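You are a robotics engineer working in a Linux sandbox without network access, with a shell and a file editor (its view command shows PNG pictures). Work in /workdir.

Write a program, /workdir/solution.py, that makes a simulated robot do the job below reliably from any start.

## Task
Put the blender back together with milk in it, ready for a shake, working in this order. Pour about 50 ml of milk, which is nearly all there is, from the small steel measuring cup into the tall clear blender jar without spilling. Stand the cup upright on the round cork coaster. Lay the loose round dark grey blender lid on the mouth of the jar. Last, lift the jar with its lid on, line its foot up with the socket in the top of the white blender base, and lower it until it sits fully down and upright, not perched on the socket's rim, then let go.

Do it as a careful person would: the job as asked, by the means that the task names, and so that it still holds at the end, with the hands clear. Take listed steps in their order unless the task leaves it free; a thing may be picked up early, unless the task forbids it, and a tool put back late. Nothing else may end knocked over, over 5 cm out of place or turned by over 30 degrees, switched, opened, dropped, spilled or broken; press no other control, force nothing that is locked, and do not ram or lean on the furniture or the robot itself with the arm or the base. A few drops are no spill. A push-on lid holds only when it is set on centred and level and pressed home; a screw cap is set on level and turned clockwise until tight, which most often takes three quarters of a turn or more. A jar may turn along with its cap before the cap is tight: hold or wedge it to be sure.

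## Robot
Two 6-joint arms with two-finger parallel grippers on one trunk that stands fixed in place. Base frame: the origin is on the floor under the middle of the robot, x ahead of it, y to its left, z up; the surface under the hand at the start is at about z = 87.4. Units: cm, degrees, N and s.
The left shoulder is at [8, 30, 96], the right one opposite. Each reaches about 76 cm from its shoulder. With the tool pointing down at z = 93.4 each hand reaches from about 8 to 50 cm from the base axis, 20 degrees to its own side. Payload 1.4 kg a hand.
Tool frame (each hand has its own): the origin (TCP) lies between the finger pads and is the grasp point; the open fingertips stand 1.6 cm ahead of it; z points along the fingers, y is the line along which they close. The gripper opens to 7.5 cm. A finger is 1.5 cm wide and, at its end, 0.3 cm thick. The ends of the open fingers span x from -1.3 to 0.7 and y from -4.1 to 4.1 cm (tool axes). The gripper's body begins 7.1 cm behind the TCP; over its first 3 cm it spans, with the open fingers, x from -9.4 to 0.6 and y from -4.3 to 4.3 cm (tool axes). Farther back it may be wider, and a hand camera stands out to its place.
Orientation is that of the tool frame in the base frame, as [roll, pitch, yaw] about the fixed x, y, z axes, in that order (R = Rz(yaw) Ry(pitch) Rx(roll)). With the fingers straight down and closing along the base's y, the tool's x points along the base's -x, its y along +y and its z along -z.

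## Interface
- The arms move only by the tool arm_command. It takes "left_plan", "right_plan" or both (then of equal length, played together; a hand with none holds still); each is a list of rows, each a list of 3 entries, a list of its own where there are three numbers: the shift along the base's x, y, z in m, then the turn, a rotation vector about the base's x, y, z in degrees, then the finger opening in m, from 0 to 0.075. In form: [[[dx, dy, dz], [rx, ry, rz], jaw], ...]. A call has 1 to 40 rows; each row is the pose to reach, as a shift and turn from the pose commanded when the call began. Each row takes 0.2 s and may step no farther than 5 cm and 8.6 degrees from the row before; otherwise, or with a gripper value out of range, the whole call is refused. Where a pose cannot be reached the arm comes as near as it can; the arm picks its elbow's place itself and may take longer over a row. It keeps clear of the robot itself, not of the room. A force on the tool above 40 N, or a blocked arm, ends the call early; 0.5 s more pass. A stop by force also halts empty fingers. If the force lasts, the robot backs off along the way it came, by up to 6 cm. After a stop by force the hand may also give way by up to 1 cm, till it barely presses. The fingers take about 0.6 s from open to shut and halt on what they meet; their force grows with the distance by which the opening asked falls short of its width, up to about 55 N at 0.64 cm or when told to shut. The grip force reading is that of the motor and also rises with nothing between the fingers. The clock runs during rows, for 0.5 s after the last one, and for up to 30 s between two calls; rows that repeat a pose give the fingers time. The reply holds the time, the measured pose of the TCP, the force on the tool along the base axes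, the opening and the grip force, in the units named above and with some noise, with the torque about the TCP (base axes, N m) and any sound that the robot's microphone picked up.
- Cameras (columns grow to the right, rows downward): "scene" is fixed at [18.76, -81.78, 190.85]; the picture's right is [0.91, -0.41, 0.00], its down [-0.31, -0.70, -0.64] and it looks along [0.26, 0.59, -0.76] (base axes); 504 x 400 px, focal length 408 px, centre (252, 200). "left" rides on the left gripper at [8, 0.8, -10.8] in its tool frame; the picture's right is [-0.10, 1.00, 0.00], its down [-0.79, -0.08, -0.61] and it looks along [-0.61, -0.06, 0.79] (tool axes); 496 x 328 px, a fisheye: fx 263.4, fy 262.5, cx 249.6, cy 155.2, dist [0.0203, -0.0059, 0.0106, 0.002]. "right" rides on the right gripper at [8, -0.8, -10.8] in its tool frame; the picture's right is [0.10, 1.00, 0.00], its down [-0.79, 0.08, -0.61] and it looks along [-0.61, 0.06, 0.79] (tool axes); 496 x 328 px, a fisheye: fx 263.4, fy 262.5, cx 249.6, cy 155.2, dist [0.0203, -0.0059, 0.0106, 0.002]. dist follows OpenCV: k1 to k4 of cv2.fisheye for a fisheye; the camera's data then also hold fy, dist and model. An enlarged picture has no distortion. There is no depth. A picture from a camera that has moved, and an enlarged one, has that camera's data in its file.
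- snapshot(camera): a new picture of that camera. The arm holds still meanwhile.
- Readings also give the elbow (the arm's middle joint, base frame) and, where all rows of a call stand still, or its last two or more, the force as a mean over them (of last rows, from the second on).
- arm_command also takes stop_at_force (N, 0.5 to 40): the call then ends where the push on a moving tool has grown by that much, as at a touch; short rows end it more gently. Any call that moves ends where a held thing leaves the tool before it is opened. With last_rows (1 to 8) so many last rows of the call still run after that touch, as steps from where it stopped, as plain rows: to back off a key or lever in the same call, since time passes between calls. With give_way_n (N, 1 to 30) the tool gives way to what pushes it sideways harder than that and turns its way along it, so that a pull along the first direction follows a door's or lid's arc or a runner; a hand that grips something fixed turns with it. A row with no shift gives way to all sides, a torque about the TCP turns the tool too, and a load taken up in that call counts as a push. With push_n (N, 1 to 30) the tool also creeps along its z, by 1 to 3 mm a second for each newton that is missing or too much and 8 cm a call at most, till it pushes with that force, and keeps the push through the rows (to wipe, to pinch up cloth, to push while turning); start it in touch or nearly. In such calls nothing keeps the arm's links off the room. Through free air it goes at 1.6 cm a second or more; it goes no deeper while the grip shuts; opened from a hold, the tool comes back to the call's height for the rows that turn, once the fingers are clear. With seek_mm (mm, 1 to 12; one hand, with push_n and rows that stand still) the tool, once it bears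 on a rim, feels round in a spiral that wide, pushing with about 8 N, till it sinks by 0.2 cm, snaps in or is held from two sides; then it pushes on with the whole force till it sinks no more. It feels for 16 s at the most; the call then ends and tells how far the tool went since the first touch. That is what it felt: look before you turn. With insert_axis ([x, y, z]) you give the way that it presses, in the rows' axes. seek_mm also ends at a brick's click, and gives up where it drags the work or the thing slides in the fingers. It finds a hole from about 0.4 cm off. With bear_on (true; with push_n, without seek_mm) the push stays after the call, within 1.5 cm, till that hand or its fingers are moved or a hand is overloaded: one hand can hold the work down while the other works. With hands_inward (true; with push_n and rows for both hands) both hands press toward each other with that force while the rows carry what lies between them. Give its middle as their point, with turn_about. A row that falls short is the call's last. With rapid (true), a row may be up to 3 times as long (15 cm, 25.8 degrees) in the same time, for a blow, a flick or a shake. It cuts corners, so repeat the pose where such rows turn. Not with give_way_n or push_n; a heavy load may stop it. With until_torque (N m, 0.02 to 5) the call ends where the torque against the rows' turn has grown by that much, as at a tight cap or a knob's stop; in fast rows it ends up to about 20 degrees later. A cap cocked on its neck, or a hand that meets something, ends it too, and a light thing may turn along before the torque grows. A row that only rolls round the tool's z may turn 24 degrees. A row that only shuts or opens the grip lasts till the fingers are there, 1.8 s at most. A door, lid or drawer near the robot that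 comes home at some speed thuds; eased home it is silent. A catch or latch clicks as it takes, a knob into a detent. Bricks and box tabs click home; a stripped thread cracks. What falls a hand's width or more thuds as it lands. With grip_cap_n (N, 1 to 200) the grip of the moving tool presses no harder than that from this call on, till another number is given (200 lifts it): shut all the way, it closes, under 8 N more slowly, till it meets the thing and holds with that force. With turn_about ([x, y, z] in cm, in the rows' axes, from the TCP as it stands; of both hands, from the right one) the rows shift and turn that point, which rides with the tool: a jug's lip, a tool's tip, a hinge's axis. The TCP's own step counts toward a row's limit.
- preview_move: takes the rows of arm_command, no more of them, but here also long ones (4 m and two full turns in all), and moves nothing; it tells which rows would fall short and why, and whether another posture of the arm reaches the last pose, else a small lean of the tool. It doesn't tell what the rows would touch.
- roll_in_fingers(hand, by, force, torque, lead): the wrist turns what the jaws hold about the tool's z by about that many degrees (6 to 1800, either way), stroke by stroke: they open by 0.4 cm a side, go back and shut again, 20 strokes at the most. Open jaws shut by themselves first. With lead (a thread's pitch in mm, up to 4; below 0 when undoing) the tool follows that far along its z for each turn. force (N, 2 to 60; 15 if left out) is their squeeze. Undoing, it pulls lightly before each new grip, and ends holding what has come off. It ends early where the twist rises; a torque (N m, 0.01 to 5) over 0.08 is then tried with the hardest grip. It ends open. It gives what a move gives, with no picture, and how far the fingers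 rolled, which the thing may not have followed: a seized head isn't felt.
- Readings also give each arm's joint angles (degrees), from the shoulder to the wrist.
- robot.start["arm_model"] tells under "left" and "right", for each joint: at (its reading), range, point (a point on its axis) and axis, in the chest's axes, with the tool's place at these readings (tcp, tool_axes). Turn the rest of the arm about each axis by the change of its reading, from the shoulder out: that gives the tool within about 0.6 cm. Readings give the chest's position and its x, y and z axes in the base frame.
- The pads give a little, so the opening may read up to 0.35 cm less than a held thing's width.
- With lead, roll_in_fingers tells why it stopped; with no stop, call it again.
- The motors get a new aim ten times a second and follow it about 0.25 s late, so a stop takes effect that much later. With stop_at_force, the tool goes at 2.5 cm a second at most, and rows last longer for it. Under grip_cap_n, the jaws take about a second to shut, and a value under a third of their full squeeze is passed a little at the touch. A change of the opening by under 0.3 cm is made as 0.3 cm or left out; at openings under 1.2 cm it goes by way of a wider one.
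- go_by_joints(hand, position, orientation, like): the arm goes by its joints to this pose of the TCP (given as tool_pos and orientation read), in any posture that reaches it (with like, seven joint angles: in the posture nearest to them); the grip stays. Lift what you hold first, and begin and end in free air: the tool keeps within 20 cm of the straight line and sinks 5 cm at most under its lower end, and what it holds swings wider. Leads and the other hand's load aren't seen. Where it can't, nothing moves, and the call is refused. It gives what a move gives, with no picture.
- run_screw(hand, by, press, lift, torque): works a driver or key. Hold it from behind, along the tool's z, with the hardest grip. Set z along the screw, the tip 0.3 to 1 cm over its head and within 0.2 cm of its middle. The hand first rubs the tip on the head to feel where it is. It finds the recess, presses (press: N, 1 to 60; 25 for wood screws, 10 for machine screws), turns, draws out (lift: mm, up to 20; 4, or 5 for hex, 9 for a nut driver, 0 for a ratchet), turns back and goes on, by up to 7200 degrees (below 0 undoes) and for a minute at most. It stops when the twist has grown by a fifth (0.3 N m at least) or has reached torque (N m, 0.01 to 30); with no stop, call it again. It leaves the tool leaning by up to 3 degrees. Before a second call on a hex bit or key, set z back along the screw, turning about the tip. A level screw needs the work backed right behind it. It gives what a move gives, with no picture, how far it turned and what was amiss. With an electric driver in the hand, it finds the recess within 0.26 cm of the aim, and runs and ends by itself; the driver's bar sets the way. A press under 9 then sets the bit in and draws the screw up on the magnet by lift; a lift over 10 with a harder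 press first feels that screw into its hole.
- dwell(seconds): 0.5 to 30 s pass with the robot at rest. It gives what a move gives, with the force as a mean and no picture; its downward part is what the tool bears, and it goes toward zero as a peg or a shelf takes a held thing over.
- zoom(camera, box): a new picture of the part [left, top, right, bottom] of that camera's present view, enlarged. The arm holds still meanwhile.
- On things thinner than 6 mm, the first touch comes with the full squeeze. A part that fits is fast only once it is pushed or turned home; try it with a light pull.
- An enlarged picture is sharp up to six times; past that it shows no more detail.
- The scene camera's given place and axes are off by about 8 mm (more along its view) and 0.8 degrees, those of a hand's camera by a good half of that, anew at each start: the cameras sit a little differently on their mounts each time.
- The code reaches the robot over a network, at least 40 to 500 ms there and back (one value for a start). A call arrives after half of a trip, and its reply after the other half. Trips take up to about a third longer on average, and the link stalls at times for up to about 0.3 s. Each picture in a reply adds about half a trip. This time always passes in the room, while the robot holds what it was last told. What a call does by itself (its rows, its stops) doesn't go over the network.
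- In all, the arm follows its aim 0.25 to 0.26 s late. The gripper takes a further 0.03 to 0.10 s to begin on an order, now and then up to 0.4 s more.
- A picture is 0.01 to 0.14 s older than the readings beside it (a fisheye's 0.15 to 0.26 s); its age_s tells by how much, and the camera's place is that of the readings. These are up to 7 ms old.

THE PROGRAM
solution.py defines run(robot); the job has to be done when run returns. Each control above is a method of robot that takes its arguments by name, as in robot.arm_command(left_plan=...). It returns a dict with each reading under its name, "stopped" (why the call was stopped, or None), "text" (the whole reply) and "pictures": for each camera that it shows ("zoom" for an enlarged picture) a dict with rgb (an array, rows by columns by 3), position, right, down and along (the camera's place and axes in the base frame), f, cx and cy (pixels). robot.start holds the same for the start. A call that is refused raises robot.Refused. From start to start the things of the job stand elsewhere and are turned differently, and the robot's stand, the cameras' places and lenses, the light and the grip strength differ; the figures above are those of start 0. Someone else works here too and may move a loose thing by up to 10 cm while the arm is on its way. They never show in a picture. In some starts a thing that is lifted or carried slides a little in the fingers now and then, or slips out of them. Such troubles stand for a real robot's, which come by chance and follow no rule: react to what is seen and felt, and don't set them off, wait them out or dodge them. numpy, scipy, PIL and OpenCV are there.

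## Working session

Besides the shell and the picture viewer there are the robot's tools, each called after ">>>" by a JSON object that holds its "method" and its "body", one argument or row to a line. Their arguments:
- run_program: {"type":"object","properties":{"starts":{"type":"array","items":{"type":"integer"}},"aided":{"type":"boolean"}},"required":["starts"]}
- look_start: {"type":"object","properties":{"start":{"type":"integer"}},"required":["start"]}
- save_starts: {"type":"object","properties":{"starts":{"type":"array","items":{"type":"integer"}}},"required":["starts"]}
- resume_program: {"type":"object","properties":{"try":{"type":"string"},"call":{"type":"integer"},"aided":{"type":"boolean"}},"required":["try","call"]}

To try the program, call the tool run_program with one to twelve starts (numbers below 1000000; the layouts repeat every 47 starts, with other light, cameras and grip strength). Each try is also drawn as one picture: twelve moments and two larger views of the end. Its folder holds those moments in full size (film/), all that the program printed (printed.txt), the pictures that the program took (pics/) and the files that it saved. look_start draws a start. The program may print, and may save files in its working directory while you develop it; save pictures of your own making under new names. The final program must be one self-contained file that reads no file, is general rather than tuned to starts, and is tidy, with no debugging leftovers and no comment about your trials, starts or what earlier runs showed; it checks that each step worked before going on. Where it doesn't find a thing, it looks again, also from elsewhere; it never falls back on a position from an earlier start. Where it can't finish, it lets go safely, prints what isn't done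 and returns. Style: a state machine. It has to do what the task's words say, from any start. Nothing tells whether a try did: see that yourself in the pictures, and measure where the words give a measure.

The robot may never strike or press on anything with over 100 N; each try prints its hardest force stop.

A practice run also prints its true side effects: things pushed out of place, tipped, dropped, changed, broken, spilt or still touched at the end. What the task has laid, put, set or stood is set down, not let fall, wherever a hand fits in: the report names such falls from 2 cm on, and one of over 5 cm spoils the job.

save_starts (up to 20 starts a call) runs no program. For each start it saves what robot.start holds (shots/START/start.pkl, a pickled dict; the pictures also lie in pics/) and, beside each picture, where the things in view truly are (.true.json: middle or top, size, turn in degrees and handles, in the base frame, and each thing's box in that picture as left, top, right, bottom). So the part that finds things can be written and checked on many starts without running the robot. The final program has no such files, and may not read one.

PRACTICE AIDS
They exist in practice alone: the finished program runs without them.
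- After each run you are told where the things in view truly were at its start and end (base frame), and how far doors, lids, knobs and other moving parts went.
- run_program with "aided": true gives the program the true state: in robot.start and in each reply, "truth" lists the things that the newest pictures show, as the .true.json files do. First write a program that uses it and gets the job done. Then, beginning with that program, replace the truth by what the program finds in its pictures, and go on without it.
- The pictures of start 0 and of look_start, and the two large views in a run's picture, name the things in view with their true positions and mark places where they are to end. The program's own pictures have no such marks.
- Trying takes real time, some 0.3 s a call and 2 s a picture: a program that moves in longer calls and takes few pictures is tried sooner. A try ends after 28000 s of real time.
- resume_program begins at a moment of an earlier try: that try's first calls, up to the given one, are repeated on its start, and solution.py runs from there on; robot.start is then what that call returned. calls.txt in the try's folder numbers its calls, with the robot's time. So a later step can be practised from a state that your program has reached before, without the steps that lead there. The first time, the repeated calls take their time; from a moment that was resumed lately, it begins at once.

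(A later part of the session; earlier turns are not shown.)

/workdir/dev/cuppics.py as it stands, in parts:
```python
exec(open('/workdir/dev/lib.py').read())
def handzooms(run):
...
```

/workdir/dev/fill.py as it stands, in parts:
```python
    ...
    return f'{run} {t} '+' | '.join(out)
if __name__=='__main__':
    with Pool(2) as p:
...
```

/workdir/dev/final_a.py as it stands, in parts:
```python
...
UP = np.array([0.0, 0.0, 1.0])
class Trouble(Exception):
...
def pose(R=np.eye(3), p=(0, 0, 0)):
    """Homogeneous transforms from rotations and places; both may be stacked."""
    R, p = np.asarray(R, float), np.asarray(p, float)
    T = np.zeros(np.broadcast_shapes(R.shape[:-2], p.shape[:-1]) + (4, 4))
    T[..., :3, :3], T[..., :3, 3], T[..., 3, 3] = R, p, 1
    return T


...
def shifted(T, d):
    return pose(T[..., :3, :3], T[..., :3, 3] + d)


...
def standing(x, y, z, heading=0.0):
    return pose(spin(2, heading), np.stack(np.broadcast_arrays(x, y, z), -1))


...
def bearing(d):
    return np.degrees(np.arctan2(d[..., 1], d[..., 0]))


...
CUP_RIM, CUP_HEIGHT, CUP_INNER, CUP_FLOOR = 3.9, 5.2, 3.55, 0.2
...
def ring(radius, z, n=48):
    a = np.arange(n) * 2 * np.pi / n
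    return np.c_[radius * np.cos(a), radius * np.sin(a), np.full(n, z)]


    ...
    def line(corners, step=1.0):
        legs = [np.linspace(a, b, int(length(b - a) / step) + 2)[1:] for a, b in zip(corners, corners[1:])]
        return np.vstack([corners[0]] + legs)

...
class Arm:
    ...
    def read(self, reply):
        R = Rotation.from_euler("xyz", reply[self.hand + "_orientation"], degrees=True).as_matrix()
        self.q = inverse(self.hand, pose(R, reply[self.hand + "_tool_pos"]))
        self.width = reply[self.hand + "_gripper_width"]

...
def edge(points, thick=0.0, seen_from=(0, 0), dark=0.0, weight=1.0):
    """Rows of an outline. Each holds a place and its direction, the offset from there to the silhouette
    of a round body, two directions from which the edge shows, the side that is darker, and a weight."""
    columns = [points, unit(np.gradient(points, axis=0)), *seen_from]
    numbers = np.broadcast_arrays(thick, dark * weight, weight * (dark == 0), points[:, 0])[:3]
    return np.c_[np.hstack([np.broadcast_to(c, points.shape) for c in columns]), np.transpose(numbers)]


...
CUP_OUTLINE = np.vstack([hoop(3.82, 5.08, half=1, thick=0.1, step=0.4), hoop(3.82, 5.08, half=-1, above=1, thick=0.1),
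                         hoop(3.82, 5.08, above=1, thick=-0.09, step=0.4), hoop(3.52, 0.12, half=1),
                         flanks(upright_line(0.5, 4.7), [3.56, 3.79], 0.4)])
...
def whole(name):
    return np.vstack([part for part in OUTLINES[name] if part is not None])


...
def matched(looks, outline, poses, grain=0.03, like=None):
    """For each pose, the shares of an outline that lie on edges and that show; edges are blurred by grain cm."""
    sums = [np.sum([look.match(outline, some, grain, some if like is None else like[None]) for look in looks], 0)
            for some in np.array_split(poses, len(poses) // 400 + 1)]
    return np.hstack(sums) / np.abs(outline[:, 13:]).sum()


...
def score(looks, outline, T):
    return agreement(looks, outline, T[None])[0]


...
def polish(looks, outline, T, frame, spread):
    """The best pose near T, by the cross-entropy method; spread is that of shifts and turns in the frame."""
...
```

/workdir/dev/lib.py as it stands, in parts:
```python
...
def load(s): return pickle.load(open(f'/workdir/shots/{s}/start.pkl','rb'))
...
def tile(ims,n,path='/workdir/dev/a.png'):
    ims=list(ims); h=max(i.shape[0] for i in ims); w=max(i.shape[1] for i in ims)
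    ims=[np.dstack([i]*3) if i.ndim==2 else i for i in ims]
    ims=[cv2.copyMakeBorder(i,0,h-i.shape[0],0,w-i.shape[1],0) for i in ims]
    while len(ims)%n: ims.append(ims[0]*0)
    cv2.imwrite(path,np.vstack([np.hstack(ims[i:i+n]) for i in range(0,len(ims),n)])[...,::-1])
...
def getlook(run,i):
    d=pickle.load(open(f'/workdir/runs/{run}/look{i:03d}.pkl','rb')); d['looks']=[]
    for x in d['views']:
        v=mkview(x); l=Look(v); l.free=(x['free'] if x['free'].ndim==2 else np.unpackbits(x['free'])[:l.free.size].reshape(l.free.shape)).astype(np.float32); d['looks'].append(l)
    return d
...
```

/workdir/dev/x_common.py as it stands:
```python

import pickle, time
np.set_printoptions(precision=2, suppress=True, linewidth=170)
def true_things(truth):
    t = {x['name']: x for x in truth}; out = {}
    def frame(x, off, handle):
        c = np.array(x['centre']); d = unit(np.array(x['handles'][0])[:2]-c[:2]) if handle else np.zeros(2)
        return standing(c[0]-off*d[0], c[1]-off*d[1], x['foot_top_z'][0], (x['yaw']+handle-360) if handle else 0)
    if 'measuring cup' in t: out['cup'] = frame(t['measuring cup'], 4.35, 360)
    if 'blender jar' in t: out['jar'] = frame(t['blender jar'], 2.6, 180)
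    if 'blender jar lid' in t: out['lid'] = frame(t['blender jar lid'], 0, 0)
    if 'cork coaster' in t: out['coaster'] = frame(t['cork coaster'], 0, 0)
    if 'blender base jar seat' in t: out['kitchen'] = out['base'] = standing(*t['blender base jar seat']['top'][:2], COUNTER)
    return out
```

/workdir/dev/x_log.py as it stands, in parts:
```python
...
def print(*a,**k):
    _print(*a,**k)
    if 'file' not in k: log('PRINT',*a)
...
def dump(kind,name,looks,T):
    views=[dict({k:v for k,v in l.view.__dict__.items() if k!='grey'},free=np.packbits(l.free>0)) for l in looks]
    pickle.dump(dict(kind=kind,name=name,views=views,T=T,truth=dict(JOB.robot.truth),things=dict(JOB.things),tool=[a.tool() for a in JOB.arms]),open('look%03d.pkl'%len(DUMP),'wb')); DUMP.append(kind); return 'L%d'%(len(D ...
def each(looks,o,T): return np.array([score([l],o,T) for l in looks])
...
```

```bash
cd /workdir; sed -n 60,140p dev/x_log.py; grep -l "milk" runs/06[0-5]*/log.txt | wc -l; grep -h " milk " runs/06[0-5]*/log.txt | head -8; ls -d runs/05[5-9]* runs/06* | sed 's/_start.*//' | uniq -c
```

```text
def gname(name,g):
    if 'jar' in name: return 'b%.0f/l%.0f/z%.0f'%(wrapped(bearing(g.T[:3,2])-180),np.degrees(np.arccos(-g.T[2,2])),g.T[2,3])
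    return ('rim' if g.cost>=2 else 'hdl')+'%.0f'%np.degrees(np.arccos(-g.T[2,2]))
wrap(Hands,'plan',None,lambda s,m,n,*a: log('plan',n,'%.1f'%m.cost,m.arm.hand,gname(n,m.grip),None if m.place is None else fmt(m.place)))
wrap(Hands,'lower',None,lambda s,r,T: log('lowered',(s.held_pose()-T)[:3,3]))
wrap(Arm,'set_jaw',None,lambda s,r,j,*a: j or log('closed',s.width,'F',s.robot.force[s.hand]))
wrap(Hands,'see_from',None,lambda s,r,a,n: log('see_from',n,fmt(r),'d',(r-s.things[n])[:3,3],*[each(s.last_looks,o,r) for o in OUTLINES[n] if o is not None],dump('from',n,s.last_looks,r)))
wrap(Hands,'look_again',lambda s,n: log('look_again',n,dump('again',n,s.last_looks,s.things[n])))
def b_sock(s,a): s.before_errors=a.errors.copy()
wrap(Job,'post_at_socket',b_sock,lambda s,r,a: log('helper',bool(r),(a.errors-s.before_errors)[6:9],'eye',a.camera()[:3,3].round(),'base',fmt(s.things['base']),each(s.last_looks,whole('base'),s.things['base']),dump('base','base',s.last_looks,s.things['base'])))
wrap(Job,'calibrate',None,lambda s,r: [log('cal',a.hand,len(s.sightings[a.hand]),a.errors.round(1)) for a in s.arms])
wrap(Job,'measure_milk',None,lambda s,r: log('milk %.1f'%r,[round(float(milk_seen([l],s.things['cup']) or -1),1) for l in s.last_looks],dump('milk','cup',s.last_looks,s.things['cup'])))
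def save_job(self,name):
    d={k:v for k,v in self.__dict__.items() if k not in('survey','robot','arms','counter','sightings','held','way_out','failed_grips','last_looks','scene')}
    d['_arms']=[{k:v for k,v in a.__dict__.items() if k!='robot'} for a in self.arms]; d['_views']=[self.scene.__dict__]
    h=self.held; d['_held']=h and (h.name,self.arms.index(h.arm),tuple(h.grip),h.T); d['_state']=name; d['_clock']=list(CLOCK)
    pickle.dump(d,open('state%d.pkl'%CLOCK[1],'wb'))
def enter(name):
    def f(self):
        if self.calibrated and name not in('recover','give_up'): self.arms[0].by_rows([self.arms[0].aim]); save_job(self,name)
        log('==',name,'real %.0f cpu %.0f pics %d'%(time.time()-T0,time.process_time(),PICS[0]))
    return f
for n in 'survey calibrate take_cup fetch_jar pour stand_cup check_milk place_jar take_lid lay_lid take_jar seat_jar inspect recover free_hand give_up'.split(): wrap(Job,n,enter(n))
RESUME=None
def run(robot):
    global JOB
    spy=Spy(robot)
    if not RESUME: JOB=Job(spy); return JOB.run()
    d=pickle.load(open(RESUME,'rb')); JOB=Job(spy) if 0 else Job.__new__(Job); JOB.robot=spy
    def made(cls,x): o=cls.__new__(cls); o.__dict__.update(x); return o
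    JOB.arms=[made(Arm,dict(a,robot=spy)) for a in d.pop('_arms')]; JOB.scene=made(View,d.pop('_views')[0])
    h=d.pop('_held'); JOB.held=h and Held(h[0],JOB.arms[h[1]],Grip(*h[2]) if isinstance(h[2],tuple) else GRIPS[h[0]][h[2]],h[3]); JOB.way_out=None; JOB.failed_grips=[]; JOB.misses=0
    state=d.pop('_state'); CLOCK[:]=d.pop('_clock'); JOB.__dict__.update(d); JOB.survey=getattr(JOB,state); JOB.run()
36
 150 #93 milk 67.1 [-1.0, 67.1] L11
 237 #165 milk 66.4 [67.7, 65.7] L26
 409 #291 milk 15.9 [14.1, 17.2] L58
 171 #93 milk 66.3 [56.8, 66.3] L11
 330 #192 milk 19.5 [15.6, 20.1] L31
 171 #103 milk 59.2 [-1.0, 59.2] L11
 317 #204 milk 7.0 [6.4, 10.1] L32
 182 #109 milk 66.6 [66.7, 66.6] L11
      2 runs/055
     12 runs/056
      1 runs/057
      1 runs/058
      1 runs/059
     12 runs/060
     12 runs/061
      1 runs/062
      1 runs/063
     12 runs/064
      1 runs/065
     12 runs/066
```

```bash
cd /workdir; cat > dev/fill2.py <<'E'
exec(open('/workdir/dev/lib.py').read())
from multiprocessing import Pool
import re
levels, arc = np.arange(CUP_FLOOR - 0.1, 3.2, 0.02), edge(ring(CUP_INNER, 0, 120)[32:89])
def curve(look,cup,sp):
    T = polish([look], whole("cup"), cup, cup, [0.25, 0.25, 0, 0, 0, 1.0])
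    if sp is not None:
        T = polish([look], whole("cup"), T, pose(look.view.T[:3,:3], T[:3,3]+2.5*UP), sp)
    poses = T@standing(0,0,levels,bearing((look.view.eye-T[:3,3])@T[:3,:3]))
    return matched([look],arc,poses)[0], score([look],CUP_OUTLINE,T)
def ml(sums):
    lv=np.average(levels,weights=np.exp((sums-sums.max())/0.02)); return np.pi*CUP_INNER**2*(lv-CUP_FLOOR)
def job(a):
    run,i,m,k=a; d=getlook(run,i); out=f'{run} #{k} {m:5.1f} '
    for l in d['looks']:
        out+=' ||'
        for sp in (None,[0.1,0.1,1.0,1.5,1.5,1.0]):
            c,s=curve(l,d['T'],sp); out+=f' {ml(c):5.1f} q{c.max():.2f} s{s:.2f}' if s>0.3 else ' '*18
    return out
if __name__=='__main__':
    jobs=[]
    for f in sorted(glob.glob('/workdir/runs/05[4-9]*/log.txt')+glob.glob('/workdir/runs/06*/log.txt')):
        for k,(m,i) in enumerate(re.findall(r'milk ([\d.]+) \[.*\] L(\d+)',open(f).read())):
            if os.path.exists(f[:-7]+'look%03d.pkl'%int(i)) and float(m)>45: jobs.append((f.split('/')[-2],int(i),float(m),k))
    print(len(jobs))
    with Pool(2) as p:
        for l in p.imap(job,jobs): print(l)
E
time python3 dev/fill2.py
```

```text
63
054_start470 #0  62.5  ||  65.6 q0.22 s0.53  63.6 q0.20 s0.54 ||  60.7 q0.35 s0.59  67.9 q0.35 s0.61
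054_start471 #0  66.7  ||                                     ||  66.7 q0.37 s0.53  66.8 q0.38 s0.56
054_start472 #0  63.7  ||  68.2 q0.59 s0.66  68.1 q0.59 s0.66 ||  62.9 q0.47 s0.63  67.1 q0.48 s0.70
054_start473 #0  65.4  ||  82.6 q0.17 s0.43  71.0 q0.14 s0.43 ||  65.1 q0.62 s0.69  66.5 q0.63 s0.74
054_start474 #0  66.9  ||  65.6 q0.56 s0.58  70.4 q0.58 s0.60 ||  67.5 q0.59 s0.69  67.4 q0.60 s0.70
054_start475 #0  67.1  ||  61.8 q0.17 s0.52  60.0 q0.15 s0.53 ||  67.3 q0.44 s0.62  66.9 q0.42 s0.62
054_start476 #0  67.2  ||                                     ||  67.2 q0.46 s0.65  68.9 q0.44 s0.69
054_start477 #0  63.4  ||  68.7 q0.55 s0.59  65.0 q0.53 s0.62 ||  58.6 q0.34 s0.60  58.2 q0.35 s0.62
054_start479 #0  67.2  ||  68.3 q0.15 s0.58  64.7 q0.13 s0.58 ||  67.2 q0.66 s0.69  67.2 q0.66 s0.70
054_start480 #0  66.9  ||  65.7 q0.47 s0.60  65.8 q0.44 s0.61 ||  67.3 q0.40 s0.64  67.6 q0.47 s0.66
054_start481 #0  66.6  ||  65.8 q0.57 s0.61  63.0 q0.58 s0.61 ||  67.8 q0.39 s0.66  69.2 q0.35 s0.70
055_start478 #0  65.0  ||  68.1 q0.44 s0.65  69.3 q0.45 s0.67 ||  62.1 q0.65 s0.62  67.5 q0.61 s0.75
055_start482 #0  64.3  ||                                     ||  64.3 q0.39 s0.69  66.8 q0.47 s0.75
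056_start478 #0  65.3  ||  68.4 q0.49 s0.64  69.7 q0.48 s0.67 ||  62.7 q0.61 s0.67  67.1 q0.66 s0.73
056_start483 #0  68.8  ||  56.7 q0.17 s0.54  65.8 q0.17 s0.56 ||  69.0 q0.60 s0.68  66.7 q0.59 s0.70
056_start484 #0  65.3  ||                                     ||  65.3 q0.37 s0.64  66.9 q0.40 s0.65
056_start485 #0  60.8  ||                                     ||  60.8 q0.40 s0.66  66.3 q0.49 s0.67
056_start486 #0  66.7  ||  67.5 q0.59 s0.66  65.3 q0.61 s0.66 ||  66.7 q0.47 s0.65  68.8 q0.46 s0.67
056_start487 #0  67.1  ||  66.7 q0.61 s0.58  66.2 q0.59 s0.60 ||  67.8 q0.40 s0.65  66.5 q0.40 s0.67
056_start488 #0  67.5  ||  65.9 q0.41 s0.57  65.9 q0.40 s0.57 ||  68.6 q0.56 s0.73  68.2 q0.56 s0.73
056_start489 #0  66.4  ||  67.0 q0.29 s0.58  54.5 q0.29 s0.62 ||  66.6 q0.51 s0.64  68.5 q0.53 s0.67
056_start490 #0  60.1  ||                                     ||  60.1 q0.34 s0.61  57.5 q0.33 s0.64
056_start491 #0  68.5  ||  66.2 q0.56 s0.66  64.1 q0.52 s0.69 ||  68.4 q0.35 s0.62  68.2 q0.30 s0.66
056_start492 #0  65.1  ||  64.4 q0.43 s0.57  64.8 q0.44 s0.57 ||  66.4 q0.39 s0.59  68.0 q0.39 s0.61
056_start493 #0  66.4  ||  68.2 q0.21 s0.61  67.1 q0.18 s0.63 ||  65.8 q0.46 s0.66  67.9 q0.49 s0.68
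060_start485 #0  67.1  ||  36.4 q0.08 s0.39  36.7 q0.09 s0.39 ||  67.1 q0.48 s0.70  68.5 q0.50 s0.71
060_start485 #1  66.4  ||  67.7 q0.30 s0.50  64.9 q0.31 s0.53 ||  65.7 q0.37 s0.66  67.0 q0.35 s0.70
060_start486 #0  66.3  ||  56.8 q0.29 s0.54  56.2 q0.29 s0.56 ||  66.3 q0.47 s0.63  66.5 q0.46 s0.63
060_start494 #0  59.2  ||                                     ||  59.2 q0.33 s0.58  66.9 q0.34 s0.62
060_start495 #0  66.6  ||  66.7 q0.31 s0.65  67.9 q0.30 s0.67 ||  66.6 q0.60 s0.70  66.5 q0.64 s0.74
060_start496 #0  65.6  ||  66.4 q0.55 s0.68  67.1 q0.57 s0.67 ||  64.4 q0.61 s0.64  66.8 q0.64 s0.71
060_start497 #0  63.7  || 108.9 q0.19 s0.52 108.2 q0.19 s0.54 ||  62.7 q0.43 s0.60  68.0 q0.44 s0.70
060_start498 #0  65.8  ||  68.1 q0.45 s0.60  68.6 q0.44 s0.61 ||  65.6 q0.55 s0.71  67.7 q0.55 s0.74
060_start499 #0  66.5  ||                                     ||  66.5 q0.38 s0.64  68.3 q0.37 s0.67
060_start500 #0  67.0  ||  67.5 q0.64 s0.60  70.3 q0.67 s0.61 ||  66.9 q0.59 s0.72  67.5 q0.59 s0.73
060_start501 #0  66.2  ||  65.3 q0.38 s0.51  66.1 q0.39 s0.52 ||  67.1 q0.42 s0.68  68.0 q0.41 s0.69
060_start502 #0  67.0  ||  74.3 q0.33 s0.67  71.9 q0.34 s0.68 ||  66.6 q0.49 s0.65  67.3 q0.46 s0.65
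060_start503 #0  68.4  ||  65.4 q0.19 s0.50  62.5 q0.18 s0.51 ||  69.6 q0.67 s0.68  67.7 q0.69 s0.74
061_start496 #0  67.1  ||  69.2 q0.49 s0.64  67.1 q0.49 s0.64 ||  65.2 q0.68 s0.69  67.8 q0.67 s0.72
061_start503 #0  66.4  ||  66.8 q0.20 s0.50  56.7 q0.21 s0.43 ||  66.0 q0.64 s0.75  67.1 q0.64 s0.75
061_start503 #1  66.5  ||  -0.1 q0.17 s0.37  -2.9 q0.18 s0.41 ||  65.9 q0.51 s0.65  65.8 q0.52 s0.68
061_start504 #0  64.1  ||  74.2 q0.58 s0.65  67.5 q0.58 s0.64 ||  63.5 q0.42 s0.62  66.6 q0.38 s0.66
061_start505 #0  68.1  ||  64.1 q0.67 s0.65  65.0 q0.67 s0.65 ||  68.2 q0.60 s0.70  68.5 q0.58 s0.71
061_start506 #0  67.4  ||                                     ||  67.4 q0.52 s0.67  65.7 q0.49 s0.69
061_start507 #0  76.5  ||  38.5 q0.04 s0.43  44.9 q0.04 s0.44 ||  76.5 q0.49 s0.53  67.0 q0.50 s0.65
061_start508 #0  59.8  ||                                     ||  59.8 q0.40 s0.62  65.5 q0.38 s0.63
061_start509 #0  64.8  ||                                     ||  64.8 q0.33 s0.66  65.3 q0.39 s0.74
061_start510 #0  64.0  ||  66.9 q0.27 s0.61  65.2 q0.29 s0.61 ||  63.9 q0.53 s0.63  67.5 q0.48 s0.68
061_start511 #0  65.5  ||  64.7 q0.21 s0.43  66.2 q0.21 s0.44 ||  65.3 q0.55 s0.69  67.2 q0.62 s0.71
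061_start512 #0  65.2  ||  64.1 q0.58 s0.58  62.1 q0.53 s0.61 ||  66.2 q0.37 s0.63  68.5 q0.39 s0.68
061_start513 #0  67.2  ||  68.7 q0.35 s0.53  64.4 q0.34 s0.55 ||  66.9 q0.42 s0.67  65.5 q0.37 s0.69
064_start502 #0  66.7  ||  72.1 q0.29 s0.61  70.3 q0.29 s0.62 ||  66.5 q0.50 s0.62  65.0 q0.48 s0.66
064_start507 #0  70.2  ||  70.1 q0.25 s0.43  63.7 q0.24 s0.43 ||  70.8 q0.40 s0.50  65.8 q0.44 s0.63
064_start509 #0  63.8  ||                                     ||  63.8 q0.40 s0.64  65.9 q0.37 s0.74
064_start511 #0  65.3  ||  63.3 q0.20 s0.40  65.3 q0.20 s0.38 ||  65.6 q0.58 s0.70  67.3 q0.57 s0.74
064_start514 #0  67.9  ||  68.5 q0.50 s0.47  61.7 q0.37 s0.48 ||  67.6 q0.31 s0.59  66.1 q0.30 s0.59
064_start515 #0  64.0  ||                                     ||  64.0 q0.39 s0.69  66.2 q0.39 s0.71
064_start516 #0  69.1  ||  69.5 q0.59 s0.58  64.2 q0.59 s0.61 ||  69.0 q0.49 s0.55  66.2 q0.49 s0.64
064_start517 #0  66.9  ||                                     ||  66.9 q0.43 s0.70  67.6 q0.41 s0.71
064_start518 #0  66.1  ||  65.5 q0.45 s0.60  65.0 q0.42 s0.61 ||  66.6 q0.39 s0.69  65.7 q0.39 s0.68
064_start519 #0  61.5  ||  65.2 q0.51 s0.64  68.5 q0.48 s0.66 ||  60.6 q0.39 s0.63  55.8 q0.37 s0.67
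064_start520 #0  65.4  ||  28.7 q0.07 s0.35  29.5 q0.07 s0.35 ||  65.4 q0.51 s0.69  66.8 q0.51 s0.75
064_start521 #0  64.7  ||  69.1 q0.61 s0.56  66.5 q0.55 s0.60 ||  63.0 q0.52 s0.58  67.7 q0.50 s0.64
real	0m39.879s
user	1m16.039s
sys	0m1.391s
```

```bash
cd /workdir; cat > dev/fill3.py <<'E'
exec(open('/workdir/dev/lib.py').read())
from multiprocessing import Pool
import re
levels = np.arange(CUP_FLOOR - 0.1, 3.2, 0.02); pts=ring(CUP_INNER, 0, 120)[32:89]
def job(a):
    run,i,m,k=a; d=getlook(run,i); out=[]
    for look in d['looks']:
        T = polish([look], whole("cup"), d['T'], d['T'], [0.25, 0.25, 0, 0, 0, 1.0])
        T = polish([look], whole("cup"), T, pose(look.view.T[:3,:3], T[:3,3]+2.5*UP), [0.1,0.1,1.0,1.5,1.5,1.0])
        poses = T@standing(0,0,levels,bearing((look.view.eye-T[:3,3])@T[:3,:3]))
        out.append((matched([look],edge(pts),poses)[0],matched([look],edge(pts,dark=1),poses)[0], score([look],CUP_OUTLINE,T)))
    return a,out
if __name__=='__main__':
    jobs=[]
    for f in sorted(glob.glob('/workdir/runs/05[4-9]*/log.txt')+glob.glob('/workdir/runs/06*/log.txt')):
        for k,(m,i) in enumerate(re.findall(r'milk ([\d.]+) \[.*\] L(\d+)',open(f).read())):
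            if os.path.exists(f[:-7]+'look%03d.pkl'%int(i)): jobs.append((f.split('/')[-2],int(i),float(m),k))
    with Pool(2) as p: R=p.map(job,jobs)
    pickle.dump(R,open('/workdir/dev/fill3.pkl','wb'))
    ims=[]
    for a,out in R:
        if a[2]<45: continue
        im=np.full((110,200,3),255,np.uint8)
        for (c,sg,s),cols in zip(out[::-1],(((255,0,0),(0,0,255)),)):
            for y,col in zip((c,sg),cols): cv2.polylines(im,[np.c_[levels*60,75-y*90].astype(np.int32)],False,col,1)
        cv2.putText(im,a[0][:3]+' '+a[0][9:],(2,10),0,0.35,(0,0,0),1); cv2.line(im,(114,0),(114,110),(0,160,0)); ims.append(im)
    tile(ims,8,'/workdir/dev/lz5.png')
E
time python3 dev/fill3.py
```

```text
real	0m57.496s
user	1m45.134s
sys	0m2.163s
```

View /workdir/dev/lz5.png

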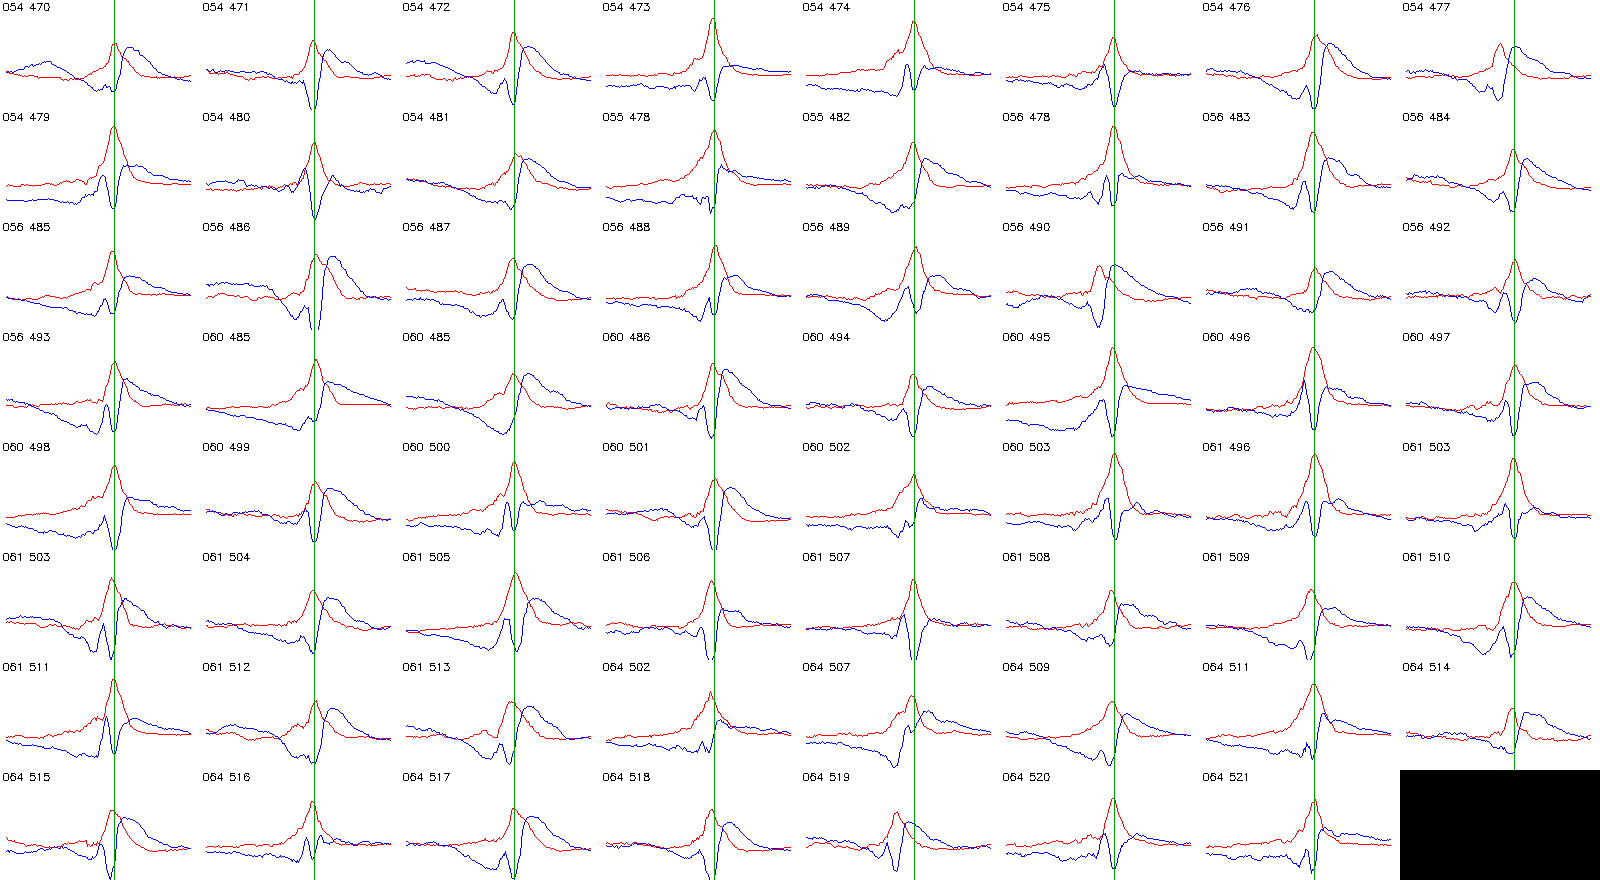

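```bash
cd /workdir; cat > dev/fill4.py <<'E'
exec(open('/workdir/dev/lib.py').read())
from multiprocessing import Pool
import re
levels = np.arange(CUP_FLOOR - 0.1, 3.2, 0.02); arc=edge(ring(CUP_INNER, 0, 120)[32:89])
def ml(sums):
    lv=np.average(levels,weights=np.exp((sums-sums.max())/0.02)); return np.pi*CUP_INNER**2*(lv-CUP_FLOOR)
def job(a):
    run,i,m,k=a; d=getlook(run,i); out=[]; outline=whole('cup')
    for look in d['looks']:
        T = polish([look], outline, d['T'], d['T'], [0.25, 0.25, 0, 0, 0, 1.0])
        frame=pose(look.view.T[:3,:3], T[:3,3]+2.5*UP); res=[]
        for dz in (-0.25,0,0.25):
            F = polish([look], outline, shifted(T,dz*UP), frame, [0.1,0.1,1.0,1.5,1.5,1.0])
            poses = F@standing(0,0,levels,bearing((look.view.eye-F[:3,3])@F[:3,:3]))
            res.append((matched([look],arc,poses)[0],matched([look],outline,F[None])[0][0],score([look],CUP_OUTLINE,F)))
        out.append(res)
    return a,out
if __name__=='__main__':
    jobs=[a for a,_ in pickle.load(open('/workdir/dev/fill3.pkl','rb'))]
    with Pool(2) as p: R=p.map(job,jobs)
    pickle.dump(R,open('/workdir/dev/fill4.pkl','wb'))
    for a,out in sorted(R,key=lambda r:r[0][2]<45):
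        s=f'{a[0]} {a[2]:5.1f}'; tot=0
        for res in out:
            c,m,sc=max(res,key=lambda r:r[1]); tot=tot+c*(sc>0.36)
            s+=f' | {ml(c):5.1f} q{c.max():.2f} s{sc:.2f}'
        print(s,' hand:',*[f'{ml(c):.0f}/{m:.2f}' for c,m,_ in out[-1]],' SUM %.1f q%.2f'%(ml(tot),tot.max()))
E
time python3 dev/fill4.py
```

```text
054_start470  62.5 |  53.0 q0.24 s0.55 |  68.1 q0.36 s0.61  hand: 68/0.45 68/0.45 59/0.45  SUM 65.7 q0.31
054_start471  66.7 |  53.7 q0.02 s0.08 |  66.3 q0.38 s0.56  hand: 66/0.40 67/0.40 59/0.40  SUM 66.3 q0.38
054_start472  63.7 |  68.1 q0.59 s0.66 |  67.1 q0.48 s0.70  hand: 67/0.53 67/0.53 58/0.52  SUM 67.0 q1.07
054_start473  65.4 |  81.4 q0.14 s0.44 |  66.5 q0.63 s0.74  hand: 67/0.46 66/0.46 58/0.46  SUM 66.5 q0.71
054_start474  66.9 |  70.8 q0.57 s0.62 |  67.9 q0.60 s0.70  hand: 68/0.44 67/0.44 67/0.44  SUM 68.6 q1.11
054_start475  67.1 |  56.3 q0.14 s0.54 |  66.9 q0.42 s0.62  hand: 67/0.40 67/0.40 66/0.39  SUM 67.0 q0.54
054_start476  67.2 |  43.0 q0.03 s0.25 |  58.7 q0.46 s0.70  hand: 69/0.50 69/0.50 59/0.51  SUM 58.7 q0.46
054_start477  63.4 |  64.9 q0.55 s0.62 |  58.2 q0.35 s0.62  hand: 68/0.45 58/0.46 58/0.46  SUM 59.0 q0.78
054_start479  67.2 |  51.8 q0.13 s0.59 |  67.2 q0.65 s0.70  hand: 67/0.43 67/0.43 67/0.43  SUM 67.1 q0.76
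054_start480  66.9 |  62.6 q0.46 s0.62 |  67.6 q0.47 s0.66  hand: 67/0.42 68/0.42 68/0.41  SUM 67.0 q0.85
054_start481  66.6 |  63.0 q0.58 s0.61 |  69.1 q0.35 s0.70  hand: 69/0.48 69/0.48 69/0.48  SUM 67.2 q0.80
055_start478  65.0 |  69.3 q0.45 s0.67 |  67.3 q0.61 s0.75  hand: 67/0.47 67/0.47 56/0.43  SUM 68.1 q1.05
055_start482  64.3 |  57.0 q0.00 s0.00 |  66.8 q0.47 s0.75  hand: 67/0.53 67/0.53 67/0.53  SUM 66.8 q0.47
056_start478  65.3 |  70.3 q0.47 s0.67 |  67.4 q0.66 s0.74  hand: 67/0.45 67/0.45 56/0.43  SUM 68.0 q1.09
056_start483  68.8 |  65.8 q0.17 s0.56 |  56.9 q0.61 s0.73  hand: 67/0.47 67/0.48 57/0.48  SUM 57.2 q0.69
056_start484  65.3 |  64.5 q0.00 s0.06 |  58.2 q0.38 s0.67  hand: 70/0.47 67/0.47 58/0.49  SUM 58.2 q0.38
056_start485  60.8 |  58.6 q0.03 s0.25 |  66.2 q0.49 s0.70  hand: 66/0.50 66/0.48 57/0.48  SUM 66.2 q0.49
056_start486  66.7 |  63.1 q0.61 s0.67 |  57.8 q0.47 s0.65  hand: 69/0.49 69/0.50 58/0.50  SUM 59.7 q1.00
056_start487  67.1 |  66.2 q0.59 s0.60 |  56.3 q0.36 s0.66  hand: 67/0.48 66/0.48 56/0.49  SUM 62.1 q0.77
056_start488  67.5 |  65.4 q0.40 s0.58 |  68.2 q0.56 s0.73  hand: 68/0.50 68/0.50 68/0.50  SUM 67.7 q0.89
056_start489  66.4 |  54.5 q0.29 s0.62 |  67.6 q0.52 s0.67  hand: 68/0.46 68/0.46 68/0.44  SUM 66.9 q0.72
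056_start490  60.1 |  52.5 q0.03 s0.12 |  66.2 q0.35 s0.66  hand: 66/0.45 58/0.44 56/0.44  SUM 66.2 q0.35
056_start491  68.5 |  64.2 q0.52 s0.69 |  68.2 q0.30 s0.66  hand: 68/0.45 68/0.45 58/0.43  SUM 67.3 q0.78
056_start492  65.1 |  55.1 q0.44 s0.58 |  68.0 q0.39 s0.61  hand: 68/0.43 68/0.43 58/0.41  SUM 66.5 q0.58
056_start493  66.4 |  67.1 q0.18 s0.63 |  67.9 q0.49 s0.68  hand: 68/0.45 68/0.46 55/0.45  SUM 67.7 q0.66
060_start485  67.1 |  36.7 q0.09 s0.39 |  67.7 q0.51 s0.71  hand: 68/0.48 69/0.48 68/0.47  SUM 67.7 q0.51
060_start485  66.4 |  64.0 q0.31 s0.55 |  67.0 q0.35 s0.70  hand: 67/0.47 67/0.48 59/0.47  SUM 66.0 q0.61
060_start486  66.3 |  56.2 q0.29 s0.56 |  58.3 q0.44 s0.62  hand: 67/0.46 67/0.47 58/0.47  SUM 62.9 q0.59
060_start494  59.2 |  56.4 q0.01 s0.11 |  66.9 q0.34 s0.62  hand: 67/0.42 67/0.43 58/0.40  SUM 66.9 q0.34
060_start495  66.6 |  64.3 q0.32 s0.66 |  66.4 q0.64 s0.75  hand: 66/0.49 66/0.49 66/0.48  SUM 66.4 q0.93
060_start496  65.6 |  67.1 q0.57 s0.67 |  66.8 q0.64 s0.71  hand: 67/0.49 67/0.49 55/0.45  SUM 66.9 q1.20
060_start497  63.7 | 108.2 q0.19 s0.54 |  68.0 q0.44 s0.70  hand: 68/0.49 68/0.49 58/0.47  SUM 68.1 q0.50
060_start498  65.8 |  57.6 q0.45 s0.61 |  67.7 q0.55 s0.74  hand: 66/0.49 68/0.49 67/0.49  SUM 66.6 q0.82
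060_start499  66.5 |  58.4 q0.01 s0.05 |  68.3 q0.37 s0.67  hand: 68/0.48 68/0.48 58/0.47  SUM 68.3 q0.37
060_start500  67.0 |  70.5 q0.66 s0.62 |  67.5 q0.60 s0.74  hand: 67/0.45 68/0.45 67/0.46  SUM 68.1 q1.22
060_start501  66.2 |  52.5 q0.38 s0.54 |  68.0 q0.41 s0.69  hand: 68/0.49 68/0.49 60/0.47  SUM 67.3 q0.55
060_start502  67.0 |  71.9 q0.34 s0.68 |  65.7 q0.42 s0.65  hand: 66/0.42 67/0.42 67/0.42  SUM 66.2 q0.72
060_start503  68.4 |  65.3 q0.21 s0.53 |  67.5 q0.69 s0.75  hand: 68/0.47 68/0.47 67/0.47  SUM 66.8 q0.88
061_start496  67.1 |  58.8 q0.48 s0.65 |  67.8 q0.67 s0.72  hand: 67/0.47 68/0.47 56/0.47  SUM 66.8 q0.88
061_start503  66.4 |  54.0 q0.21 s0.52 |  66.8 q0.64 s0.76  hand: 67/0.48 67/0.48 67/0.48  SUM 66.5 q0.54
061_start503  66.5 |  22.1 q0.09 s0.45 |  65.8 q0.52 s0.68  hand: 65/0.46 66/0.48 56/0.48  SUM 65.7 q0.49
061_start504  64.1 |  72.9 q0.59 s0.65 |  66.6 q0.38 s0.66  hand: 67/0.47 67/0.48 58/0.46  SUM 67.7 q0.90
061_start505  68.1 |  65.0 q0.67 s0.65 |  68.7 q0.58 s0.71  hand: 69/0.49 69/0.48 68/0.48  SUM 68.7 q1.22
061_start506  67.4 |  68.4 q0.01 s0.08 |  65.9 q0.50 s0.69  hand: 66/0.50 66/0.49 66/0.49  SUM 65.9 q0.50
061_start507  76.5 |  46.2 q0.04 s0.47 |  67.0 q0.50 s0.65  hand: 67/0.41 67/0.42 67/0.42  SUM 67.0 q0.51
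061_start508  59.8 |  57.0 q0.00 s0.01 |  65.5 q0.38 s0.63  hand: 65/0.45 66/0.45 57/0.45  SUM 65.5 q0.38
061_start509  64.8 |  57.0 q0.00 s0.00 |  65.3 q0.39 s0.74  hand: 65/0.51 65/0.51 65/0.51  SUM 65.3 q0.39
061_start510  64.0 |  66.8 q0.28 s0.62 |  66.5 q0.51 s0.71  hand: 66/0.49 67/0.47 57/0.47  SUM 66.4 q0.79
061_start511  65.5 |  66.2 q0.21 s0.44 |  67.5 q0.60 s0.72  hand: 67/0.46 67/0.46 68/0.46  SUM 67.3 q0.79
061_start512  65.2 |  58.8 q0.51 s0.63 |  67.0 q0.39 s0.69  hand: 67/0.51 68/0.50 57/0.50  SUM 66.2 q0.78
061_start513  67.2 |  64.4 q0.34 s0.55 |  65.5 q0.37 s0.69  hand: 66/0.52 66/0.52 58/0.49  SUM 65.5 q0.70
064_start502  66.7 |  68.4 q0.29 s0.60 |  65.2 q0.49 s0.66  hand: 65/0.42 65/0.42 67/0.41  SUM 65.2 q0.76
064_start507  70.2 |  63.7 q0.24 s0.43 |  65.8 q0.44 s0.63  hand: 67/0.40 66/0.41 66/0.41  SUM 65.2 q0.66
064_start509  63.8 |  57.0 q0.00 s0.03 |  65.9 q0.37 s0.74  hand: 66/0.50 66/0.51 57/0.47  SUM 65.9 q0.37
064_start511  65.3 |  75.4 q0.21 s0.40 |  67.6 q0.59 s0.75  hand: 68/0.48 67/0.48 67/0.47  SUM 67.7 q0.76
064_start514  67.9 |  63.4 q0.37 s0.48 |  66.3 q0.29 s0.60  hand: 66/0.43 66/0.43 59/0.41  SUM 65.9 q0.65
064_start515  64.0 |  58.3 q0.05 s0.07 |  66.5 q0.39 s0.72  hand: 67/0.51 66/0.50 58/0.48  SUM 66.5 q0.39
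064_start516  69.1 |  64.2 q0.59 s0.61 |  66.3 q0.49 s0.64  hand: 65/0.39 66/0.40 66/0.40  SUM 66.4 q1.07
064_start517  66.9 |  57.0 q0.00 s0.00 |  67.6 q0.41 s0.71  hand: 68/0.50 68/0.50 61/0.48  SUM 67.6 q0.41
064_start518  66.1 |  64.3 q0.42 s0.61 |  57.1 q0.39 s0.69  hand: 68/0.48 66/0.49 57/0.49  SUM 57.9 q0.70
064_start519  61.5 |  68.5 q0.48 s0.66 |  55.8 q0.37 s0.67  hand: 68/0.49 56/0.50 56/0.50  SUM 59.6 q0.63
064_start520  65.4 |  29.5 q0.07 s0.35 |  67.0 q0.51 s0.76  hand: 67/0.49 67/0.49 57/0.44  SUM 67.0 q0.51
064_start521  64.7 |  65.7 q0.55 s0.62 |  67.3 q0.52 s0.64  hand: 67/0.41 68/0.41 58/0.40  SUM 67.1 q1.07
054_start470   3.5 |   5.0 q0.24 s0.37 |  -1.8 q0.22 s0.71  hand: 9/0.52 9/0.52 -2/0.52  SUM -2.5 q0.46
054_start471  14.6 |  11.5 q0.49 s0.70 |   7.8 q0.28 s0.67  hand: 16/0.49 16/0.49 8/0.50  SUM 10.2 q0.69
054_start472   1.3 |  -2.3 q0.73 s0.72  hand: 2/0.51 -2/0.51 -2/0.51  SUM -2.3 q0.73
054_start473  10.4 |   7.0 q0.46 s0.69 |   8.5 q0.27 s0.72  hand: 9/0.51 9/0.51 6/0.50  SUM 7.7 q0.72
054_start474  15.2 |  43.0 q0.02 s0.31 |  16.6 q0.28 s0.78  hand: 17/0.54 16/0.53 6/0.52  SUM 16.6 q0.28
054_start475  19.0 |  -1.2 q0.18 s0.56 |  16.8 q0.39 s0.77  hand: 18/0.52 17/0.52 17/0.52  SUM 16.0 q0.32
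054_start476  15.0 |  15.0 q0.45 s0.79 |  18.4 q0.33 s0.78  hand: 18/0.57 18/0.56 8/0.56  SUM 16.3 q0.72
054_start477   3.8 |   6.7 q0.19 s0.58 |   9.5 q0.27 s0.76  hand: 9/0.56 9/0.55 2/0.55  SUM 8.1 q0.44
054_start479  15.4 |  17.0 q0.41 s0.73 |  17.6 q0.30 s0.70  hand: 18/0.47 16/0.46 15/0.46  SUM 17.2 q0.70
054_start480  18.5 |  12.2 q0.12 s0.57 |  17.9 q0.32 s0.69  hand: 18/0.49 16/0.48 9/0.48  SUM 18.6 q0.43
054_start481  17.1 |  15.7 q0.45 s0.68 |  17.2 q0.34 s0.69  hand: 17/0.48 17/0.49 17/0.49  SUM 16.7 q0.78
055_start478  14.9 |  15.4 q0.53 s0.75 |  21.0 q0.25 s0.77  hand: 21/0.55 21/0.55 20/0.55  SUM 16.5 q0.75
055_start482  12.3 |  10.4 q0.42 s0.61 |   5.6 q0.30 s0.74  hand: 6/0.53 6/0.52 6/0.52  SUM 10.2 q0.67
056_start478  13.1 |  13.8 q0.53 s0.74 |  13.2 q0.30 s0.81  hand: 15/0.57 14/0.57 13/0.57  SUM 13.4 q0.83
056_start483  19.0 |  21.8 q0.46 s0.78 |  20.0 q0.35 s0.81  hand: 20/0.55 19/0.55 19/0.55  SUM 21.3 q0.79
056_start484  14.6 |  12.7 q0.49 s0.76 |  15.3 q0.39 s0.74  hand: 15/0.48 15/0.48 5/0.48  SUM 14.7 q0.86
056_start485   5.4 |  11.4 q0.39 s0.60 |  10.0 q0.27 s0.72  hand: 9/0.50 10/0.51 -1/0.50  SUM 10.5 q0.61
056_start487  16.3 |  36.3 q0.06 s0.26 |  18.7 q0.26 s0.78  hand: 19/0.55 19/0.55 11/0.54  SUM 18.7 q0.26
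056_start488  17.0 |  68.1 q0.06 s0.34 |  15.7 q0.33 s0.69  hand: 16/0.50 17/0.49 17/0.49  SUM 15.7 q0.33
056_start489  37.6 |  57.0 q0.00 s0.00 |  85.2 q0.31 s0.70  hand: 63/0.48 85/0.49 87/0.48  SUM 85.2 q0.31
056_start489  10.9 |  14.4 q0.15 s0.21 |  11.6 q0.31 s0.69  hand: 12/0.49 11/0.49 10/0.49  SUM 11.6 q0.31
056_start490  11.2 |  10.3 q0.34 s0.73 |  10.6 q0.31 s0.75  hand: 11/0.54 11/0.54 -1/0.54  SUM 14.2 q0.60
056_start491  15.3 |  15.9 q0.46 s0.64 |  15.0 q0.28 s0.77  hand: 16/0.55 15/0.55 8/0.54  SUM 15.2 q0.73
056_start492   4.5 |   3.2 q0.18 s0.67 |   5.1 q0.23 s0.73  hand: 5/0.53 5/0.52 -1/0.51  SUM 4.5 q0.38
060_start485  15.9 |  12.5 q0.35 s0.60 |  15.0 q0.32 s0.74  hand: 21/0.41 15/0.41 15/0.41  SUM 14.0 q0.64
060_start486  19.5 |  20.7 q0.33 s0.74 |  19.7 q0.28 s0.68  hand: 20/0.45 20/0.45 19/0.45  SUM 19.7 q0.61
060_start494   7.0 |   7.0 q0.38 s0.59 |   9.7 q0.30 s0.81  hand: 8/0.52 10/0.52 -2/0.51  SUM 9.1 q0.67
060_start495  15.7 |  18.0 q0.47 s0.66 |  15.4 q0.34 s0.72  hand: 15/0.51 16/0.51 14/0.50  SUM 16.9 q0.78
060_start496  15.4 |  17.2 q0.31 s0.75 |  16.6 q0.28 s0.70  hand: 17/0.46 17/0.46 10/0.45  SUM 16.8 q0.59
060_start497  10.9 |   9.6 q0.39 s0.78 |  12.0 q0.37 s0.71  hand: 12/0.48 11/0.47 2/0.47  SUM 13.1 q0.75
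060_start498  15.3 |  22.8 q0.26 s0.70 |   9.8 q0.34 s0.71  hand: 20/0.49 19/0.50 10/0.50  SUM 9.7 q0.49
060_start499  10.7 |   7.2 q0.42 s0.66 |  13.9 q0.23 s0.67  hand: 14/0.47 14/0.47 3/0.45  SUM 8.2 q0.60
060_start500  14.9 |   3.8 q0.25 s0.44 |  14.4 q0.35 s0.70  hand: 15/0.38 14/0.38 14/0.38  SUM 14.2 q0.54
060_start501   9.2 |  11.6 q0.47 s0.78 |   8.9 q0.35 s0.77  hand: 8/0.55 9/0.55 4/0.51  SUM 11.9 q0.81
060_start502  17.1 |  18.7 q0.45 s0.76 |  18.5 q0.35 s0.73  hand: 19/0.49 18/0.49 19/0.48  SUM 18.5 q0.80
061_start496  15.6 |  15.0 q0.28 s0.74 |  16.8 q0.35 s0.70  hand: 17/0.47 18/0.46 10/0.46  SUM 16.4 q0.62
061_start503  15.9 |  16.6 q0.53 s0.71 |  19.1 q0.29 s0.65  hand: 19/0.44 18/0.43 11/0.42  SUM 18.0 q0.79
061_start504  14.2 |   7.9 q0.38 s0.85 |  17.2 q0.31 s0.73  hand: 18/0.53 17/0.53 6/0.53  SUM 16.7 q0.67
061_start505  14.6 |  19.9 q0.16 s0.53 |  17.6 q0.33 s0.73  hand: 18/0.49 18/0.50 7/0.49  SUM 17.5 q0.49
061_start506  16.5 |  17.6 q0.46 s0.70 |  16.4 q0.33 s0.73  hand: 16/0.53 17/0.52 16/0.53  SUM 16.9 q0.79
061_start507  25.6 |  23.2 q0.46 s0.66 |  26.2 q0.32 s0.73  hand: 26/0.49 26/0.50 14/0.50  SUM 25.2 q0.74
061_start508   8.4 |  -2.6 q0.26 s0.58 |   8.2 q0.30 s0.69  hand: 8/0.45 8/0.45 8/0.45  SUM -1.1 q0.46
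061_start509  10.4 |   4.9 q0.59 s0.74 |  12.0 q0.24 s0.68  hand: 12/0.48 16/0.46 6/0.47  SUM 4.9 q0.83
061_start510  12.7 |  16.7 q0.43 s0.76 |   6.0 q0.34 s0.75  hand: 6/0.55 6/0.55 -1/0.54  SUM 14.9 q0.70
061_start511  14.4 |  16.9 q0.34 s0.79 |  17.3 q0.39 s0.77  hand: 19/0.51 17/0.51 11/0.48  SUM 17.0 q0.72
061_start512  17.6 |   0.1 q0.29 s0.72 |  17.5 q0.28 s0.76  hand: 18/0.52 17/0.51 18/0.52  SUM 16.1 q0.34
061_start513  17.7 |  16.8 q0.35 s0.77 |  18.6 q0.30 s0.68  hand: 19/0.46 20/0.46 20/0.46  SUM 18.0 q0.63
064_start502  15.1 |  15.8 q0.41 s0.79 |  16.5 q0.30 s0.80  hand: 17/0.52 17/0.52 16/0.52  SUM 16.5 q0.71
064_start507  18.6 |   5.1 q0.44 s0.62 |  13.9 q0.30 s0.67  hand: 21/0.43 22/0.44 14/0.44  SUM 9.2 q0.59
064_start509  16.4 |  11.2 q0.69 s0.76 |  18.5 q0.33 s0.70  hand: 18/0.49 19/0.48 19/0.49  SUM 16.1 q0.91
064_start511  15.1 |  15.2 q0.41 s0.78 |  15.6 q0.34 s0.79  hand: 16/0.56 15/0.56 9/0.55  SUM 15.4 q0.74
064_start514  14.8 |   2.3 q0.28 s0.57 |  17.5 q0.27 s0.73  hand: 18/0.48 18/0.49 7/0.48  SUM 17.1 q0.47
064_start515  12.9 |  14.3 q0.16 s0.59 |  15.8 q0.29 s0.72  hand: 16/0.47 15/0.47 4/0.44  SUM 16.1 q0.45
064_start516  17.9 |   6.4 q0.29 s0.51 |  23.4 q0.30 s0.76  hand: 23/0.54 23/0.54 13/0.53  SUM 22.6 q0.54
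064_start517  17.1 |  15.5 q0.48 s0.64 |  18.1 q0.33 s0.78  hand: 18/0.50 18/0.51 18/0.50  SUM 16.6 q0.78
064_start518  18.3 |  16.2 q0.58 s0.74 |  19.6 q0.32 s0.70  hand: 19/0.43 20/0.44 19/0.44  SUM 18.8 q0.85
064_start519   0.0 |   6.4 q0.43 s0.66 |  -1.2 q0.23 s0.76  hand: 5/0.52 -1/0.52 -1/0.53  SUM 0.6 q0.63
064_start520  13.2 |  13.2 q0.52 s0.72 |  18.3 q0.30 s0.77  hand: 18/0.52 18/0.52 6/0.52  SUM 16.4 q0.72
064_start521   1.3 |  16.8 q0.15 s0.67 |   5.6 q0.23 s0.76  hand: 5/0.55 6/0.55 0/0.55  SUM 5.9 q0.37
real	2m5.613s
user	3m55.536s
sys	0m2.484s
```

```bash
cd /workdir; python3 - <<'E'
import pickle,numpy as np
R=pickle.load(open('dev/fill4.pkl','rb')); levels=np.arange(0.1,3.2,0.02)
def ml(s): return np.pi*3.55**2*(np.average(levels,weights=np.exp((s-s.max())/0.02))-0.33)
np.set_printoptions(linewidth=200)
for name,w in (('hand',0),('half',0.5),('both',1)):
    A={};B={}
    for a,out in R:
        tot=sum(res[0][0]*(res[0][2]>0.36)*(1 if res is out[-1] else w) for res in out)
        (A if a[2]>45 else B)[a[0]]=(ml(tot),tot.max(),a[2])
    v=np.array([x[0] for x in A.values()]); print(name,'initial %.1f sd %.2f min %.1f max %.1f'%(v.mean(),v.std(),v.min(),v.max()),'low q',sum(x[1]<0.25 for x in B.values()))
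    rows=sorted((A[k][2],B[k][0]) for k in B if k in A)
    print('  old initial -> left:',' '.join(f'{a:.0f}:{b:.0f}' for a,b in rows))
E
```

```text
hand initial 62.0 sd 1.04 min 59.8 max 64.7 low q 5
  old initial -> left: 59:3 60:3 60:6 61:4 62:0 62:4 63:4 64:-3 64:7 64:13 64:1 64:11 64:13 64:0 65:-0 65:7 65:16 65:-0 65:13 65:10 65:10 65:10 65:3 65:13 66:13 66:12 66:15 66:13 66:3 66:15 66:6 66:16 66:9 66:14 67:10 67:12 67:11 67:11 67:11 67:12 67:13 67:9 67:13 67:12 67:13 67:14 67:12 67:13 67:13 67:11 68:11 68:12 68:13 68:11 69:15 69:18 70:16 76:20
half initial 62.0 sd 0.99 min 59.8 max 64.7 low q 0
  old initial -> left: 59:3 60:4 60:7 61:4 62:-0 62:3 63:4 64:-3 64:8 64:13 64:6 64:11 64:12 64:3 65:-0 65:2 65:13 65:-0 65:10 65:9 65:10 65:11 65:4 65:12 66:14 66:12 66:16 66:13 66:6 66:15 66:6 66:16 66:5 66:13 67:11 67:12 67:10 67:11 67:11 67:13 67:13 67:9 67:13 67:12 67:12 67:14 67:12 67:13 67:14 67:12 68:11 68:13 68:13 68:11 69:16 69:18 70:15 76:21
both initial 62.1 sd 1.03 min 59.8 max 64.7 low q 0
  old initial -> left: 59:3 60:4 60:10 61:5 62:0 62:3 63:3 64:-3 64:8 64:13 64:10 64:11 64:12 64:6 65:0 65:2 65:13 65:-1 65:10 65:9 65:9 65:12 65:4 65:12 66:14 66:12 66:16 66:13 66:7 66:15 66:6 66:16 66:3 66:11 67:11 67:12 67:9 67:11 67:11 67:13 67:14 67:9 67:13 67:12 67:12 67:14 67:11 67:13 67:14 67:12 68:11 68:13 68:13 68:11 69:16 69:18 70:15 76:22
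```

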